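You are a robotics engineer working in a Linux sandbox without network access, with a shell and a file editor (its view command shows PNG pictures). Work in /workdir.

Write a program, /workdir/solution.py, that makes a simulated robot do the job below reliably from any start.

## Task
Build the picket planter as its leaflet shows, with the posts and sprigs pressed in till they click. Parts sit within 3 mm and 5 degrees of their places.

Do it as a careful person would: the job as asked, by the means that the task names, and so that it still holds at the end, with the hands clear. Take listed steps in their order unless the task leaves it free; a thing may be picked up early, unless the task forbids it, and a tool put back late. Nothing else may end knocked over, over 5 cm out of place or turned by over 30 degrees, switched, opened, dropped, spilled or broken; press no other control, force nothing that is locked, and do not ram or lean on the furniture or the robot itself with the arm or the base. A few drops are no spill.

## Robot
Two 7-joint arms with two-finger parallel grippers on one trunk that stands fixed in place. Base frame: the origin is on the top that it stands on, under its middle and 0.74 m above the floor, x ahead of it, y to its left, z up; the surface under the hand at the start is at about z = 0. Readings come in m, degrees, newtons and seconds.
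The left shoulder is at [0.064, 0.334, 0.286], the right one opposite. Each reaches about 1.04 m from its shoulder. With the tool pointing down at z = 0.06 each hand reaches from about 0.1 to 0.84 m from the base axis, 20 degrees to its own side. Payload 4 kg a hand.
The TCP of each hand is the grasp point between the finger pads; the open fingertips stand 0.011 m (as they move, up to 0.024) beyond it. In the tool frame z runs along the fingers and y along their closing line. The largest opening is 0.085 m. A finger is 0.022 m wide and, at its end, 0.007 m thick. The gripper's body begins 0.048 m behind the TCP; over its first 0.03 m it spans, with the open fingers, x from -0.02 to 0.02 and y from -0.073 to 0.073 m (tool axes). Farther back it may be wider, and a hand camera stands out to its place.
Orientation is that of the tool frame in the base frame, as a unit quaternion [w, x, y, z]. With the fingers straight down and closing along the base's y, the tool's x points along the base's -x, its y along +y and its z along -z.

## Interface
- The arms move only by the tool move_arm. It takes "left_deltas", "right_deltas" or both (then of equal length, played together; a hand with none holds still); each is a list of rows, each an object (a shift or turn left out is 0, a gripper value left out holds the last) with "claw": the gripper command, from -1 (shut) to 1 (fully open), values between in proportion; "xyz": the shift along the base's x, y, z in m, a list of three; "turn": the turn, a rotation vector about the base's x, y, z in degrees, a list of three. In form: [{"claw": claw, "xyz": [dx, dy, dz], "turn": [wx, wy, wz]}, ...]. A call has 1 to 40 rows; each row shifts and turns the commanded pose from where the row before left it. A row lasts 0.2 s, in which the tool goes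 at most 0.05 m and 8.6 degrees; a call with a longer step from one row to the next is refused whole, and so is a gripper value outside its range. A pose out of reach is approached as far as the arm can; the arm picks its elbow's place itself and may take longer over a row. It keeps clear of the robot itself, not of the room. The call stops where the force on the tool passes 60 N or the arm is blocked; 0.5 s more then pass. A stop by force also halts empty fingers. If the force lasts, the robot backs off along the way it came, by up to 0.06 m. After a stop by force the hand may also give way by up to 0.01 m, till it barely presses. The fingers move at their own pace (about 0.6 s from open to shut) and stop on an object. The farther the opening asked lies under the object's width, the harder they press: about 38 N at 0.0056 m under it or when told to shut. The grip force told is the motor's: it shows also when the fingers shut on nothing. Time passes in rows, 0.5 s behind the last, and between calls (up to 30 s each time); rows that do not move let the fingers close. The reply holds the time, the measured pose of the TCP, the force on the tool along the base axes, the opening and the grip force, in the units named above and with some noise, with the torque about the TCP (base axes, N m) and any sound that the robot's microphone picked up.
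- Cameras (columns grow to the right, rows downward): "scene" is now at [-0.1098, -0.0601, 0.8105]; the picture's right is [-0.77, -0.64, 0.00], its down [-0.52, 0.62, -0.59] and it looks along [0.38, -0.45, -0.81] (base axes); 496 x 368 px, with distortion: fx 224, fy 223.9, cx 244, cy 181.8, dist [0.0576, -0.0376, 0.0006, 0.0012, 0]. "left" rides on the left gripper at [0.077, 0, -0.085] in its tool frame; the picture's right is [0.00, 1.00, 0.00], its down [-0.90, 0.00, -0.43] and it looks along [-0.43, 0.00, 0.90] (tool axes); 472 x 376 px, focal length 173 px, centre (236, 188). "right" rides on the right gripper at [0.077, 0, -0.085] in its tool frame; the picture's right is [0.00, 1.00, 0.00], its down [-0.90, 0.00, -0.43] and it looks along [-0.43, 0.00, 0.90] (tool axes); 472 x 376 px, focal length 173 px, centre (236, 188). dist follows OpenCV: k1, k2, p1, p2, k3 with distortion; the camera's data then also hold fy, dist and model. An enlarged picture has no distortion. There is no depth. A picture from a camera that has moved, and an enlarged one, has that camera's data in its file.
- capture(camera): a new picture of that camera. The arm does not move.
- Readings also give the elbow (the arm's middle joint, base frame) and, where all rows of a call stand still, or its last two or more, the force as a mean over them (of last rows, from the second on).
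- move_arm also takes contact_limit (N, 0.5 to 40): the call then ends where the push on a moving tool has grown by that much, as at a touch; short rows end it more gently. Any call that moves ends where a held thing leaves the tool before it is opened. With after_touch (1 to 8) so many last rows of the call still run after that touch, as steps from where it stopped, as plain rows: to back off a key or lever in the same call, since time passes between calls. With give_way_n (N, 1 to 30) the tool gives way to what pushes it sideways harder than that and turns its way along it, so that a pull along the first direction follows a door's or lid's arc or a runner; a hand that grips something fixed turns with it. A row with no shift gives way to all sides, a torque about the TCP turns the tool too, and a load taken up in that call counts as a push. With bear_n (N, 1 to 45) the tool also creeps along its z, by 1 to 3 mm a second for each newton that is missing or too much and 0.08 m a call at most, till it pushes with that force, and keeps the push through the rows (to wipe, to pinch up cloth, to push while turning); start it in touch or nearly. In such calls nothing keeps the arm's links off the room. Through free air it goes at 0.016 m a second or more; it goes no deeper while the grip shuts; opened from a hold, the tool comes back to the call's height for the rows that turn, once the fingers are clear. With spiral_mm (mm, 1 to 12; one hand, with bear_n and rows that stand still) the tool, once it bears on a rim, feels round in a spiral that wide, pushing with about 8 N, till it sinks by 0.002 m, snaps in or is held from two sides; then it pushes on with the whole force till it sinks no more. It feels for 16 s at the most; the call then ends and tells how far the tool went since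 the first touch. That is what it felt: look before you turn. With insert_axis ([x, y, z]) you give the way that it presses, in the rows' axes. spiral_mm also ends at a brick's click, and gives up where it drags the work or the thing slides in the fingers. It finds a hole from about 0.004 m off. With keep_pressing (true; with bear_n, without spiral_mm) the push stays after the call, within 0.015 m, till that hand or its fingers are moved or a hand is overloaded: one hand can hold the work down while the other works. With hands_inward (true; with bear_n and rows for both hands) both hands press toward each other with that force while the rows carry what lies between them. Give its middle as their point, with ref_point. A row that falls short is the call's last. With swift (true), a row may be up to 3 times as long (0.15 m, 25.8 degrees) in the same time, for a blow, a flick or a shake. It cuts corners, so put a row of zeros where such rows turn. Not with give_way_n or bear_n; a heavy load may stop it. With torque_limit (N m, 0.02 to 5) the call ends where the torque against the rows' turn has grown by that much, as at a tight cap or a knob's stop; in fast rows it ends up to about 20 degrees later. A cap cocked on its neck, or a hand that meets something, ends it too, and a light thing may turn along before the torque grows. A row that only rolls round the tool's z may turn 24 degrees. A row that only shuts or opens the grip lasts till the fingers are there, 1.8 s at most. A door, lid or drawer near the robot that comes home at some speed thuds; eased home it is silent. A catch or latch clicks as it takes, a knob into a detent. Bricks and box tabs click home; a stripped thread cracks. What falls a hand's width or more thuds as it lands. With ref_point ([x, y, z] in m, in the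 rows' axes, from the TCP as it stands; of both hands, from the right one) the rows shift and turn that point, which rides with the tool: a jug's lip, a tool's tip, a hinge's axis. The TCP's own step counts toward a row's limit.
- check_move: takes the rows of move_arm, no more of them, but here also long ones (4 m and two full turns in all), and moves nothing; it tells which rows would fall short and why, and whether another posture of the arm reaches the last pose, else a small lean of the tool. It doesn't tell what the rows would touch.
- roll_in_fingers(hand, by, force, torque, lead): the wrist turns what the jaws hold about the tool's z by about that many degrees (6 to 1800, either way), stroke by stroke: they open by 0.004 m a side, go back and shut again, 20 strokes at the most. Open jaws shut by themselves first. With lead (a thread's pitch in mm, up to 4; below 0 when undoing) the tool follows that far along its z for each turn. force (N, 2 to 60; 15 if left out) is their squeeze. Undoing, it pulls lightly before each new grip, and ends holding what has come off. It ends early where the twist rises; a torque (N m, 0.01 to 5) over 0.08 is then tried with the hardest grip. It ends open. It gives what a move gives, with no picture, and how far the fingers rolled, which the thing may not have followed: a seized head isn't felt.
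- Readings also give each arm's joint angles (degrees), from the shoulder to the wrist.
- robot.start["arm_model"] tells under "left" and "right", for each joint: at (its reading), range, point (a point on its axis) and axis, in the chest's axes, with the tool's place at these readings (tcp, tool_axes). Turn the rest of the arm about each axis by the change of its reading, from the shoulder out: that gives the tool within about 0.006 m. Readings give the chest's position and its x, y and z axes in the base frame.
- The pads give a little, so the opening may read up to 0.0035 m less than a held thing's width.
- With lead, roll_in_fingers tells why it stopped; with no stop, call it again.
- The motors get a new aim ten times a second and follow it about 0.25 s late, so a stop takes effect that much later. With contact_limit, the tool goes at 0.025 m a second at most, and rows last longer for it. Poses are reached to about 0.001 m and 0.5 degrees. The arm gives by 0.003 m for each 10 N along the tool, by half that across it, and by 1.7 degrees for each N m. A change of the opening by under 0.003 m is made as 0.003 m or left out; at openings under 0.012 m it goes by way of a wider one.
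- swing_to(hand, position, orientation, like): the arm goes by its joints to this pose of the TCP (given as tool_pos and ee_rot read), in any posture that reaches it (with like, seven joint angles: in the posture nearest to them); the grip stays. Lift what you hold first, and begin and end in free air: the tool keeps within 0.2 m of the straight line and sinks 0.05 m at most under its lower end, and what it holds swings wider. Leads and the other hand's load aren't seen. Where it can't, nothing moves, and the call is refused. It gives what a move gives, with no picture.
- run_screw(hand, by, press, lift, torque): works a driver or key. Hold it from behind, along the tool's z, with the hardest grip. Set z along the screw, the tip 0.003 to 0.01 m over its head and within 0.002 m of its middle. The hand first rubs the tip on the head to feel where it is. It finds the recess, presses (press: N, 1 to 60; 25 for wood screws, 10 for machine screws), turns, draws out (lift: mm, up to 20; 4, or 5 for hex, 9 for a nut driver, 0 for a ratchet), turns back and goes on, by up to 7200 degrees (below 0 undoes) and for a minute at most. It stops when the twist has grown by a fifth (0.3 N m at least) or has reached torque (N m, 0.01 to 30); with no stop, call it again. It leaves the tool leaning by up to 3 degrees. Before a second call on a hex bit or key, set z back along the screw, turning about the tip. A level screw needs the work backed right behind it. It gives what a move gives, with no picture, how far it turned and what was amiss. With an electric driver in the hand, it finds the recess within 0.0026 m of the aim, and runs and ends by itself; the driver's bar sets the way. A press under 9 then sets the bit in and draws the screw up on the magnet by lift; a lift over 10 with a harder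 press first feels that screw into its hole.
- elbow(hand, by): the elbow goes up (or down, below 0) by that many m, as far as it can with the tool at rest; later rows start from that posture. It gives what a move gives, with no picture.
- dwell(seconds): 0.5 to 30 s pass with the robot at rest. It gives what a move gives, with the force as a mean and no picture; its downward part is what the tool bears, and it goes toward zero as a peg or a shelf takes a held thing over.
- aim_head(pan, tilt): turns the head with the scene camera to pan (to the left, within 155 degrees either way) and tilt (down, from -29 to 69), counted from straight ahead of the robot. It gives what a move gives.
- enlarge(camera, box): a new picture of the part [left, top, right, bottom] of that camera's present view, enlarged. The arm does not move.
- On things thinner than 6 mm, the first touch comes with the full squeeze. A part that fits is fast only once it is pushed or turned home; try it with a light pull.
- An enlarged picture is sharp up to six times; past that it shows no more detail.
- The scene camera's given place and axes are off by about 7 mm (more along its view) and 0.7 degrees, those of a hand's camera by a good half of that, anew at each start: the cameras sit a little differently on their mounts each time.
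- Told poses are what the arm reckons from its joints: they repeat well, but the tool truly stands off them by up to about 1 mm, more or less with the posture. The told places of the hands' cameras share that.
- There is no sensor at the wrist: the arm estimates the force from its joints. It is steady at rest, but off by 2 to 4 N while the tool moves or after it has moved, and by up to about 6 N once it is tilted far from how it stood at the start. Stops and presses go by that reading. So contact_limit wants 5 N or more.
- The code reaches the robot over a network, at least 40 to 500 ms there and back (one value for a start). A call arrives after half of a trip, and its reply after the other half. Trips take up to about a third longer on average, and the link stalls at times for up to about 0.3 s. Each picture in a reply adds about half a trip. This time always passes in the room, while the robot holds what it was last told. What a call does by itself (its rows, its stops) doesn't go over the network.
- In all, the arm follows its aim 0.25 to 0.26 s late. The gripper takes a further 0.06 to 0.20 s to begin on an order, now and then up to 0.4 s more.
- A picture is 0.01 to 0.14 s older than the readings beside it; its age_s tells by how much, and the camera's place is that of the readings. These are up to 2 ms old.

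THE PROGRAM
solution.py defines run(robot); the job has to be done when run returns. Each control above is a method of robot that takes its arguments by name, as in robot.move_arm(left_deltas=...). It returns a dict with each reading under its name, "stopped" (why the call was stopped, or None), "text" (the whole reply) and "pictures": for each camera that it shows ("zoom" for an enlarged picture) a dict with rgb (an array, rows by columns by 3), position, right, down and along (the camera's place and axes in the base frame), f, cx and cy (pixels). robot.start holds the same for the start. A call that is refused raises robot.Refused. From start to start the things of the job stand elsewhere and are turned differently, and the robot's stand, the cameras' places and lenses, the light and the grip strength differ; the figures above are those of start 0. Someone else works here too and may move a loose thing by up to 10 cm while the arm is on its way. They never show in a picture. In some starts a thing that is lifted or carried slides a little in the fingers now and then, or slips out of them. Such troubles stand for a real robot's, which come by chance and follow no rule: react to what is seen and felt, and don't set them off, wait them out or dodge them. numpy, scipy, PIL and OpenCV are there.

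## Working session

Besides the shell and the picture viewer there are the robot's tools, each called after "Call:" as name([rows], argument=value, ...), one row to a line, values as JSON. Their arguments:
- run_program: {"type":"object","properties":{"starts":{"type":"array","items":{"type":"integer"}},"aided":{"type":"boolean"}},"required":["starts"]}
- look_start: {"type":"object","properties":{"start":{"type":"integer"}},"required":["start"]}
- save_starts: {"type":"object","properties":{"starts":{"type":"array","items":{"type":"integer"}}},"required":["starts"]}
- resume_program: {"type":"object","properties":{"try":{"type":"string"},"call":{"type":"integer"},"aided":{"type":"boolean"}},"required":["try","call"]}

Start 0 reads:
time: 0.0
left_tool_pos: [0.4602, -0.0209, 0.362]
left_ee_rot: [0.001, -0.002, 1.0, 0.0]
left_contact_force: [0.0, 0.0, 0.0]
left_moment: [0.0, 0.0, 0.0]
left_opening: 0.0852
left_grasp_force: 0.0
left_joint angles: [47.3, 31.3, 12.9, 54.3, -6.6, 95.0, 143.0]
left_elbow: [0.2129, 0.172, 0.6451]
right_tool_pos: [0.423, -0.4632, 0.2751]
right_ee_rot: [0.0, 0.0, 1.0, 0.0]
right_contact_force: [0.0, 0.0, 0.0]
right_moment: [0.0, 0.0, 0.0]
right_opening: 0.0852
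right_grasp_force: 0.0
right_joint angles: [23.4, 17.4, 57.6, 99.5, -15.5, 71.5, -142.1]
right_elbow: [0.1841, -0.285, 0.6862]
chest position: [-0.0, -0.0, 0.2858]
chest axes: [[1.0, 0.0004, 0.0], [-0.0004, 1.0, 0.0], [0.0, 0.0, 1.0]]
head pan, tilt: [-50.1, 53.7]
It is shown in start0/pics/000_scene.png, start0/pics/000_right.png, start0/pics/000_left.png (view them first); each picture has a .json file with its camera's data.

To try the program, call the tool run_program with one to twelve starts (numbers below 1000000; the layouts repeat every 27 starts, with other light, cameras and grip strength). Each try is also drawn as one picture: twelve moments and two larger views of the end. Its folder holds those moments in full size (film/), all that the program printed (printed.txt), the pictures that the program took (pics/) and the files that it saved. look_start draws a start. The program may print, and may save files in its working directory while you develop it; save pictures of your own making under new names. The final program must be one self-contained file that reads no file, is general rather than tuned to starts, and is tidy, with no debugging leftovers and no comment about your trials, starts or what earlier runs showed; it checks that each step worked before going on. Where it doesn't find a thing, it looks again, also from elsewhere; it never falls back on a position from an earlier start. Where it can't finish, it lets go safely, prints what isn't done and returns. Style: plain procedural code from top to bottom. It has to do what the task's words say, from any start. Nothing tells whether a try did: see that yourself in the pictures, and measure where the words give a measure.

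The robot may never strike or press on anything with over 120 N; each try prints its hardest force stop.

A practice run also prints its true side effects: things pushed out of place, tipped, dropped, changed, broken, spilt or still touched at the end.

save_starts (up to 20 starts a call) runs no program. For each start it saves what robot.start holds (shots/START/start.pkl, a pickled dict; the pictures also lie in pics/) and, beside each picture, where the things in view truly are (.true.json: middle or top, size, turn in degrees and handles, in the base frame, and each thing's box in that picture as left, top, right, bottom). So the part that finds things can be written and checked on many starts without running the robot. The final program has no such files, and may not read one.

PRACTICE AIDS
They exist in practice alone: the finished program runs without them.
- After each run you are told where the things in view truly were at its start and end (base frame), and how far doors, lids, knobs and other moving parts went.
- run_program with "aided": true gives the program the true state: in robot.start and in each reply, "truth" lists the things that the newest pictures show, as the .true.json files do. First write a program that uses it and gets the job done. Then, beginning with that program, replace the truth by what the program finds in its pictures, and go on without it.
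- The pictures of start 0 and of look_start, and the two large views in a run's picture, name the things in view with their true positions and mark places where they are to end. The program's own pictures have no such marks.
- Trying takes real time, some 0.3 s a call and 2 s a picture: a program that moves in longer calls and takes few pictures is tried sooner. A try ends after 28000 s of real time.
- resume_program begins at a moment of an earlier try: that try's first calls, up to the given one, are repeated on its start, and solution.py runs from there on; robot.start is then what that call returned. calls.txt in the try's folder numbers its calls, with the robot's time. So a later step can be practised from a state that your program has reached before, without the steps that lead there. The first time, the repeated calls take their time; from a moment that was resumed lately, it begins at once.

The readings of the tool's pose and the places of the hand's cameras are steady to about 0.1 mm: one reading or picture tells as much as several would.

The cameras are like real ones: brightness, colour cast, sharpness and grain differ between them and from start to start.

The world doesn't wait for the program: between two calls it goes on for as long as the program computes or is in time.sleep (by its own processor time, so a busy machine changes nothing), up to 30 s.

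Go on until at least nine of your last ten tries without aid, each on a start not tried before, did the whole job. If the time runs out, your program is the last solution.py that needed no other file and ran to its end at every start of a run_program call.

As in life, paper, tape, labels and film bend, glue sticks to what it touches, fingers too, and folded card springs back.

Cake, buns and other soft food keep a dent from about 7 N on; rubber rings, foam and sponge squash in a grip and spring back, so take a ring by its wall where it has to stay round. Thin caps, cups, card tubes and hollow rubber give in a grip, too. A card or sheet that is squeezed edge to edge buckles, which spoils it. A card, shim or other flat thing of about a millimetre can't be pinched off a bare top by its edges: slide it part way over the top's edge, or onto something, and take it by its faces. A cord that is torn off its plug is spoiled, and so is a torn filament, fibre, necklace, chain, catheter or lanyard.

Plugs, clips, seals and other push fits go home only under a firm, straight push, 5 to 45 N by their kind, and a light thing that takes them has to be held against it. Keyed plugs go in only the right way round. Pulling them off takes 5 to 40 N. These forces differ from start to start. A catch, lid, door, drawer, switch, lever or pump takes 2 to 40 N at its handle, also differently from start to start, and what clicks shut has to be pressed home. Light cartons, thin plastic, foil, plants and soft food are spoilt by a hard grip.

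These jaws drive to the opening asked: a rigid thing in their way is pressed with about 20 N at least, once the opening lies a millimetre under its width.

```bash
cd /workdir; ls -laR . | head -50; cat start0/pics/*.json; nproc; free -g; python3 -V; pip list 2>/dev/null
```

```text
.:
total 16
drwxr-xr-x  4 agent agent 4096 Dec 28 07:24 .
drwxr-xr-x 22 root  root  4096 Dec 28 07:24 ..
drwxr-xr-x  2 agent agent 4096 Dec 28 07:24 pics
drwxr-xr-x  3 agent agent 4096 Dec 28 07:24 start0

./pics:
total 8
drwxr-xr-x 2 agent agent 4096 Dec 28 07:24 .
drwxr-xr-x 4 agent agent 4096 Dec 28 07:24 ..

./start0:
total 12
drwxr-xr-x 3 agent agent 4096 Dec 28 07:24 .
drwxr-xr-x 4 agent agent 4096 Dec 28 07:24 ..
drwxr-xr-x 2 agent agent 4096 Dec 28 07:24 pics

./start0/pics:
total 924
drwxr-xr-x 2 agent agent   4096 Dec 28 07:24 .
drwxr-xr-x 3 agent agent   4096 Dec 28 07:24 ..
-rw-r--r-- 1 agent agent    192 Jan  1  1970 000_left.json
-rw-r--r-- 1 agent agent 300724 Jan  1  1970 000_left.png
-rw-r--r-- 1 agent agent    194 Jan  1  1970 000_right.json
-rw-r--r-- 1 agent agent 317399 Jan  1  1970 000_right.png
-rw-r--r-- 1 agent agent    278 Jan  1  1970 000_scene.json
-rw-r--r-- 1 agent agent 303099 Jan  1  1970 000_scene.png
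{"position": [0.3823, -0.0205, 0.4462], "right": [-0.0017, 1.0, 0.0], "down": [0.9021, 0.0016, 0.4314], "along": [0.4314, 0.0008, -0.9021], "f": 172.7, "cx": 236.0, "cy": 188.0, "age_s": 0.05}{"position": [0.3456, -0.4632, 0.3604], "right": [0.0008, 1.0, 0.0004], "down": [0.9027, -0.0008, 0.4303], "along": [0.4303, -0.0, -0.9027], "f": 172.7, "cx": 236.0, "cy": 188.0, "age_s": 0.036}{"position": [-0.1098, -0.0601, 0.8105], "right": [-0.7675, -0.6411, 0.0], "down": [-0.517, 0.6189, -0.5914], "along": [0.3791, -0.4538, -0.8064], "f": 224.0, "cx": 244.0, "cy": 181.8, "fy": 223.9, "dist": [0.0576, -0.0376, 0.0006, 0.0012, 0], "model": "radial", "age_s": 0.047}2
               total        used        free      shared  buff/cache   available
Mem:               3           0           3           0           0           3
Swap:              0           0           0
Python 3.13.15
```

View /workdir/start0/pics/000_scene.png

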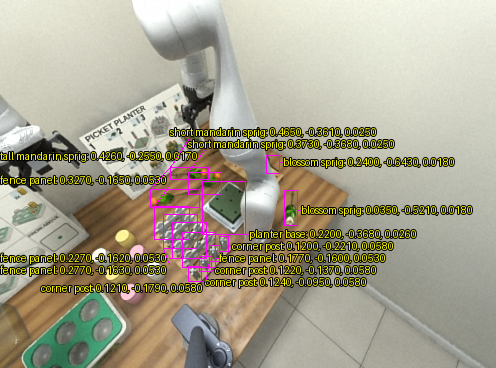

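View /workdir/start0/pics/000_right.png

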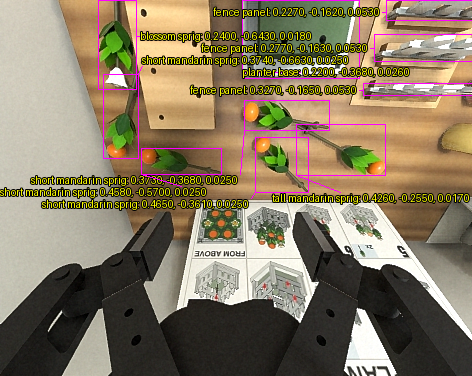

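View /workdir/start0/pics/000_left.png

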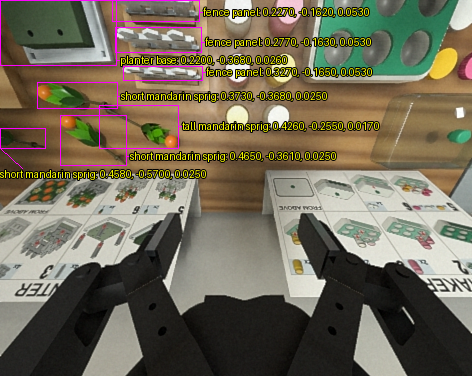

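Call:
save_starts(starts=[0,1,2,3,4,5,6,7,8,9,10,11,12,13])

```text
shots/0: start.pkl, pics/000_scene.true.json, pics/000_right.true.json, pics/000_left.true.json
shots/1: start.pkl, pics/000_scene.true.json, pics/000_right.true.json, pics/000_left.true.json
shots/2: start.pkl, pics/000_scene.true.json, pics/000_right.true.json, pics/000_left.true.json
shots/3: start.pkl, pics/000_scene.true.json, pics/000_right.true.json, pics/000_left.true.json
shots/4: start.pkl, pics/000_scene.true.json, pics/000_right.true.json, pics/000_left.true.json
shots/5: start.pkl, pics/000_scene.true.json, pics/000_right.true.json, pics/000_left.true.json
shots/6: start.pkl, pics/000_scene.true.json, pics/000_right.true.json, pics/000_left.true.json
shots/7: start.pkl, pics/000_scene.true.json, pics/000_right.true.json, pics/000_left.true.json
shots/8: start.pkl, pics/000_scene.true.json, pics/000_right.true.json, pics/000_left.true.json
shots/9: start.pkl, pics/000_scene.true.json, pics/000_right.true.json, pics/000_left.true.json
shots/10: start.pkl, pics/000_scene.true.json, pics/000_right.true.json, pics/000_left.true.json
shots/11: start.pkl, pics/000_scene.true.json, pics/000_right.true.json, pics/000_left.true.json
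shots/12: start.pkl, pics/000_scene.true.json, pics/000_right.true.json, pics/000_left.true.json
shots/13: start.pkl, pics/000_scene.true.json, pics/000_right.true.json, pics/000_left.true.json
```

Call:
look_start(start=1)

```text
time: 0.0
left_tool_pos: [0.4598, 0.0001, 0.3621]
left_ee_rot: [0.0, 0.0, 1.0, 0.0]
left_contact_force: [0.0, 0.0, 0.0]
left_moment: [0.0, 0.0, 0.0]
left_opening: 0.0851
left_grasp_force: 0.0
left_joint angles: [40.0, 29.1, 1.1, 57.7, -0.5, 93.3, 141.0]
left_elbow: [0.2201, 0.2031, 0.654]
right_tool_pos: [0.4506, -0.6362, 0.3089]
right_ee_rot: [0.0, -0.001, 1.0, 0.0]
right_contact_force: [0.0, 0.0, 0.0]
right_moment: [0.0, 0.0, 0.0]
right_opening: 0.0851
right_grasp_force: 0.1
right_joint angles: [-25.2, 26.6, 21.7, 72.8, -9.6, 82.4, -133.8]
right_elbow: [0.2299, -0.4162, 0.6611]
chest position: [-0.0001, 0.0, 0.286]
chest axes: [[1.0, 0.0, 0.0], [0.0, 1.0, 0.0], [0.0, 0.0, 1.0]]
head pan, tilt: [-55.2, 46.6]
pictures: runs/002_start1/pics/000_scene.png, runs/002_start1/pics/000_right.png, runs/002_start1/pics/000_left.png
```

```bash
cd /workdir; cat shots/0/pics/000_scene.true.json; echo; cat shots/0/pics/000_right.true.json; echo; python3 -c "
import pickle
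d=pickle.load(open('shots/0/start.pkl','rb'))
for k,v in d.items():
    if k=='pictures':
        for c,p in v.items(): print(c,{a:(b if a!='rgb' else b.shape) for a,b in p.items()})
    else: print(k,':',v)
"; python3 -c "
import numpy,scipy,cv2,PIL; print(numpy.__version__,scipy.__version__,cv2.__version__,PIL.__version__)"
```

```text
{"time_s": 0.0, "things": [{"name": "planter base", "centre": [0.22, -0.368, 0.026], "size": [0.168, 0.168, 0.052], "yaw": -88.0, "tilt": 0, "foot_top_z": [0.0, 0.052], "box": [202, 181, 245, 234]}, {"name": "fence panel", "centre": [0.177, -0.16, 0.053], "size": [0.133, 0.008, 0.098], "yaw": -92.0, "tilt": 0, "foot_top_z": [0.004, 0.102], "box": [182, 232, 215, 267]}, {"name": "fence panel", "centre": [0.227, -0.162, 0.053], "size": [0.133, 0.008, 0.098], "yaw": -92.0, "tilt": 0, "foot_top_z": [0.004, 0.102], "box": [172, 222, 206, 258]}, {"name": "fence panel", "centre": [0.277, -0.163, 0.053], "size": [0.133, 0.008, 0.098], "yaw": -92.0, "tilt": 0, "foot_top_z": [0.004, 0.102], "box": [163, 214, 197, 248]}, {"name": "fence panel", "centre": [0.327, -0.165, 0.053], "size": [0.133, 0.008, 0.098], "yaw": -92.0, "tilt": 0, "foot_top_z": [0.004, 0.102], "box": [154, 206, 189, 239]}, {"name": "corner post", "centre": [0.124, -0.095, 0.058], "size": [0.018, 0.018, 0.103], "yaw": -92.0, "tilt": 0, "foot_top_z": [0.006, 0.109], "box": [188, 266, 201, 281]}, {"name": "corner post", "centre": [0.122, -0.137, 0.058], "size": [0.018, 0.018, 0.103], "yaw": -92.0, "tilt": 0, "foot_top_z": [0.006, 0.109], "box": [199, 256, 211, 271]}, {"name": "corner post", "centre": [0.121, -0.179, 0.058], "size": [0.018, 0.018, 0.103], "yaw": -92.0, "tilt": 0, "foot_top_z": [0.006, 0.109], "box": [209, 245, 219, 261]}, {"name": "corner post", "centre": [0.12, -0.221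, 0.058], "size": [0.018, 0.018, 0.103], "yaw": -92.0, "tilt": 0, "foot_top_z": [0.006, 0.109], "box": [219, 236, 228, 251]}, {"name": "tall mandarin sprig", "centre": [0.426, -0.255, 0.017], "size": [0.052, 0.052, 0.197], "yaw": 169.0, "tilt": 82, "foot_top_z": [-0.031, 0.066], "box": [150, 189, 199, 207]}, {"name": "blossom sprig", "centre": [0.24, -0.643, 0.018], "size": [0.052, 0.052, 0.165], "yaw": 85.0, "tilt": 82, "foot_top_z": [-0.029, 0.065], "box": [266, 155, 279, 173]}, {"name": "blossom sprig", "centre": [0.035, -0.521, 0.018], "size": [0.052, 0.052, 0.165], "yaw": -148.0, "tilt": 82, "foot_top_z": [-0.029, 0.065], "box": [284, 190, 297, 225]}, {"name": "short mandarin sprig", "centre": [0.373, -0.368, 0.025], "size": [0.052, 0.052, 0.159], "yaw": -14.0, "tilt": 91, "foot_top_z": [-0.01, 0.061], "box": [188, 172, 221, 194]}, {"name": "short mandarin sprig", "centre": [0.374, -0.663, 0.025], "size": [0.052, 0.052, 0.159], "yaw": 57.0, "tilt": 91, "foot_top_z": [-0.01, 0.061]}, {"name": "short mandarin sprig", "centre": [0.458, -0.57, 0.025], "size": [0.052, 0.052, 0.159], "yaw": -17.0, "tilt": 91, "foot_top_z": [-0.01, 0.061]}, {"name": "short mandarin sprig", "centre": [0.465, -0.361, 0.025], "size": [0.052, 0.052, 0.159], "yaw": -48.0, "tilt": 91, "foot_top_z": [-0.01, 0.061], "box": [170, 167, 208, 179]}]}
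{"time_s": 0.0, "things": [{"name": "planter base", "centre": [0.22, -0.368, 0.026], "size": [0.168, 0.168, 0.052], "yaw": -88.0, "tilt": 0, "foot_top_z": [0.0, 0.052], "box": [242, 0, 359, 78]}, {"name": "fence panel", "centre": [0.177, -0.16, 0.053], "size": [0.133, 0.008, 0.098], "yaw": -92.0, "tilt": 0, "foot_top_z": [0.004, 0.102]}, {"name": "fence panel", "centre": [0.227, -0.162, 0.053], "size": [0.133, 0.008, 0.098], "yaw": -92.0, "tilt": 0, "foot_top_z": [0.004, 0.102], "box": [386, 0, 472, 20]}, {"name": "fence panel", "centre": [0.277, -0.163, 0.053], "size": [0.133, 0.008, 0.098], "yaw": -92.0, "tilt": 0, "foot_top_z": [0.004, 0.102], "box": [374, 34, 472, 61]}, {"name": "fence panel", "centre": [0.327, -0.165, 0.053], "size": [0.133, 0.008, 0.098], "yaw": -92.0, "tilt": 0, "foot_top_z": [0.004, 0.102], "box": [363, 83, 472, 95]}, {"name": "corner post", "centre": [0.124, -0.095, 0.058], "size": [0.018, 0.018, 0.103], "yaw": -92.0, "tilt": 0, "foot_top_z": [0.006, 0.109]}, {"name": "corner post", "centre": [0.122, -0.137, 0.058], "size": [0.018, 0.018, 0.103], "yaw": -92.0, "tilt": 0, "foot_top_z": [0.006, 0.109]}, {"name": "corner post", "centre": [0.121, -0.179, 0.058], "size": [0.018, 0.018, 0.103], "yaw": -92.0, "tilt": 0, "foot_top_z": [0.006, 0.109]}, {"name": "corner post", "centre": [0.12, -0.221, 0.058], "size": [0.018, 0.018, 0.103], "yaw": -92.0, "tilt": 0, "foot_top_z": [0.006, 0.109]}, {"name": "tall mandarin sprig", "centre": [0.426, -0.255, 0.017], "size": [0.052, 0.052, 0.197], "yaw": 169.0, "tilt": 82, "foot_top_z": [-0.031, 0.066], "box": [296, 124, 385, 175]}, {"name": "blossom sprig", "centre": [0.24, -0.643, 0.018], "size": [0.052, 0.052, 0.165], "yaw": 85.0, "tilt": 82, "foot_top_z": [-0.029, 0.065], "box": [98, 0, 136, 89]}, {"name": "blossom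 sprig", "centre": [0.035, -0.521, 0.018], "size": [0.052, 0.052, 0.165], "yaw": -148.0, "tilt": 82, "foot_top_z": [-0.029, 0.065]}, {"name": "short mandarin sprig", "centre": [0.373, -0.368, 0.025], "size": [0.052, 0.052, 0.159], "yaw": -14.0, "tilt": 91, "foot_top_z": [-0.01, 0.061], "box": [244, 100, 329, 130]}, {"name": "short mandarin sprig", "centre": [0.374, -0.663, 0.025], "size": [0.052, 0.052, 0.159], "yaw": 57.0, "tilt": 91, "foot_top_z": [-0.01, 0.061], "box": [103, 74, 138, 158]}, {"name": "short mandarin sprig", "centre": [0.458, -0.57, 0.025], "size": [0.052, 0.052, 0.159], "yaw": -17.0, "tilt": 91, "foot_top_z": [-0.01, 0.061], "box": [141, 148, 221, 174]}, {"name": "short mandarin sprig", "centre": [0.465, -0.361, 0.025], "size": [0.052, 0.052, 0.159], "yaw": -48.0, "tilt": 91, "foot_top_z": [-0.01, 0.061], "box": [255, 137, 308, 192]}]}
stopped : None
text : time: 0.0
left_tool_pos: [0.4602, -0.0209, 0.362]
left_ee_rot: [0.001, -0.002, 1.0, 0.0]
left_contact_force: [0.0, 0.0, 0.0]
left_moment: [0.0, 0.0, 0.0]
left_opening: 0.0852
left_grasp_force: 0.0
left_joint angles: [47.3, 31.3, 12.9, 54.3, -6.6, 95.0, 143.0]
left_elbow: [0.2129, 0.172, 0.6451]
right_tool_pos: [0.423, -0.4632, 0.2751]
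right_ee_rot: [0.0, 0.0, 1.0, 0.0]
right_contact_force: [0.0, 0.0, 0.0]
right_moment: [0.0, 0.0, 0.0]
right_opening: 0.0852
right_grasp_force: 0.0
right_joint angles: [23.4, 17.4, 57.6, 99.5, -15.5, 71.5, -142.1]
right_elbow: [0.1841, -0.285, 0.6862]
chest position: [-0.0, -0.0, 0.2858]
chest axes: [[1.0, 0.0004, 0.0], [-0.0004, 1.0, 0.0], [0.0, 0.0, 1.0]]
head pan, tilt: [-50.1, 53.7]
time : 0.0
left_tool_pos : [0.4602, -0.0209, 0.362]
left_ee_rot : [0.001, -0.002, 1.0, 0.0]
left_contact_force : [0.0, 0.0, 0.0]
left_moment : [0.0, 0.0, 0.0]
left_opening : 0.0852
left_grasp_force : 0.0
left_joint angles : [47.3, 31.3, 12.9, 54.3, -6.6, 95.0, 143.0]
left_elbow : [0.2129, 0.172, 0.6451]
right_tool_pos : [0.423, -0.4632, 0.2751]
right_ee_rot : [0.0, 0.0, 1.0, 0.0]
right_contact_force : [0.0, 0.0, 0.0]
right_moment : [0.0, 0.0, 0.0]
right_opening : 0.0852
right_grasp_force : 0.0
right_joint angles : [23.4, 17.4, 57.6, 99.5, -15.5, 71.5, -142.1]
right_elbow : [0.1841, -0.285, 0.6862]
chest position : [-0.0, -0.0, 0.2858]
chest axes : [[1.0, 0.0004, 0.0], [-0.0004, 1.0, 0.0], [0.0, 0.0, 1.0]]
head pan, tilt : [-50.1, 53.7]
scene {'position': array([-0.1098, -0.0601,  0.8105]), 'right': array([-0.7675, -0.6411,  0.    ]), 'down': array([-0.517 ,  0.6189, -0.5914]), 'along': array([ 0.3791, -0.4538, -0.8064]), 'f': 224.0, 'cx': 244.0, 'cy': 181.8, 'fy': 223.9, 'dist': array([ 0.0576, -0.0376,  0.0006,  0.0012,  0.    ]), 'model': 'radial', 'age_s': 0.047, 'rgb': (368, 496, 3)}
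right {'position': array([ 0.3456, -0.4632,  0.3604]), 'right': array([8.e-04, 1.e+00, 4.e-04]), 'down': array([ 9.027e-01, -8.000e-04,  4.303e-01]), 'along': array([ 0.4303, -0.    , -0.9027]), 'f': 172.7, 'cx': 236.0, 'cy': 188.0, 'age_s': 0.036, 'rgb': (376, 472, 3)}
left {'position': array([ 0.3823, -0.0205,  0.4462]), 'right': array([-0.0017,  1.    ,  0.    ]), 'down': array([0.9021, 0.0016, 0.4314]), 'along': array([ 4.314e-01,  8.000e-04, -9.021e-01]), 'f': 172.7, 'cx': 236.0, 'cy': 188.0, 'age_s': 0.05, 'rgb': (376, 472, 3)}
arm_model : {'left': {'at': [47.35, 31.26, 12.89, 54.27, -6.59, 94.96, 143.0], 'range': [[-175.0, 175.0], [-126.0, 126.0], [-175.0, 175.0], [2.0, 145.0], [-175.0, 175.0], [-117.0, 117.0], [-175.0, 175.0]], 'point': [[0.06, 0.33, -0.1283], [0.064, 0.3336, 0.0], [0.1426, 0.2577, 0.1799], [0.2128, 0.1723, 0.359], [0.3752, 0.0426, 0.3767], [0.4595, -0.0209, 0.386], [0.4598, -0.021, 0.2186]], 'axis': [[0.0, 0.0, -1.0], [0.7355, 0.6775, 0.0], [0.3516, -0.3817, 0.8548], [0.5878, 0.8007, 0.1157], [0.7968, -0.5977, 0.0885], [0.6, 0.8, 0.0015], [0.0025, 0.0, -1.0]], 'slides': [False, False, False, False, False, False, False], 'tcp': [0.4601, -0.021, 0.0765], 'tool_axes': [[-1.0, -0.0024, -0.0025], [-0.0024, 1.0, 0.0], [0.0025, 0.0, -1.0]]}, 'right': {'at': [23.38, 17.44, 57.55, 99.52, -15.51, 71.55, -142.06], 'range': [[-175.0, 175.0], [-126.0, 126.0], [-175.0, 175.0], [2.0, 145.0], [-175.0, 175.0], [-117.0, 117.0], [-175.0, 175.0]], 'point': [[0.06, -0.33, -0.1283], [0.0621, -0.3349, 0.0], [0.1225, -0.3158, 0.2007], [0.1838, -0.2856, 0.3998], [0.3431, -0.402, 0.3323], [0.4224, -0.4636, 0.2988], [0.4226, -0.4634, 0.1313]], 'axis': [[0.0, 0.0, 1.0], [-0.3968, 0.9179, 0.0], [-0.2751, -0.1189, -0.954], [0.5261, 0.8119, -0.2529], [-0.7481, 0.5833, 0.3164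], [0.6151, 0.7885, 0.0008], [-0.0007, -0.0006, 1.0]], 'slides': [False, False, False, False, False, False, False], 'tcp': [0.4227, -0.4633, -0.0107], 'tool_axes': [[-1.0, 0.0003, -0.0007], [0.0003, 1.0, 0.0006], [0.0007, 0.0006, -1.0]]}}
2.3.5 1.16.1 4.12.0 12.3.0
```

Call:
save_starts(starts=[14,15,16,17,18,19,20,21,22,23,24,25,26])

```text
shots/14: start.pkl, pics/000_scene.true.json, pics/000_right.true.json, pics/000_left.true.json
shots/15: start.pkl, pics/000_scene.true.json, pics/000_right.true.json, pics/000_left.true.json
shots/16: start.pkl, pics/000_scene.true.json, pics/000_right.true.json, pics/000_left.true.json
shots/17: start.pkl, pics/000_scene.true.json, pics/000_right.true.json, pics/000_left.true.json
shots/18: start.pkl, pics/000_scene.true.json, pics/000_right.true.json, pics/000_left.true.json
shots/19: start.pkl, pics/000_scene.true.json, pics/000_right.true.json, pics/000_left.true.json
shots/20: start.pkl, pics/000_scene.true.json, pics/000_right.true.json, pics/000_left.true.json
shots/21: start.pkl, pics/000_scene.true.json, pics/000_right.true.json, pics/000_left.true.json
shots/22: start.pkl, pics/000_scene.true.json, pics/000_right.true.json, pics/000_left.true.json
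shots/23: start.pkl, pics/000_scene.true.json, pics/000_right.true.json, pics/000_left.true.json
shots/24: start.pkl, pics/000_scene.true.json, pics/000_right.true.json, pics/000_left.true.json
shots/25: start.pkl, pics/000_scene.true.json, pics/000_right.true.json, pics/000_left.true.json
shots/26: start.pkl, pics/000_scene.true.json, pics/000_right.true.json, pics/000_left.true.json
```

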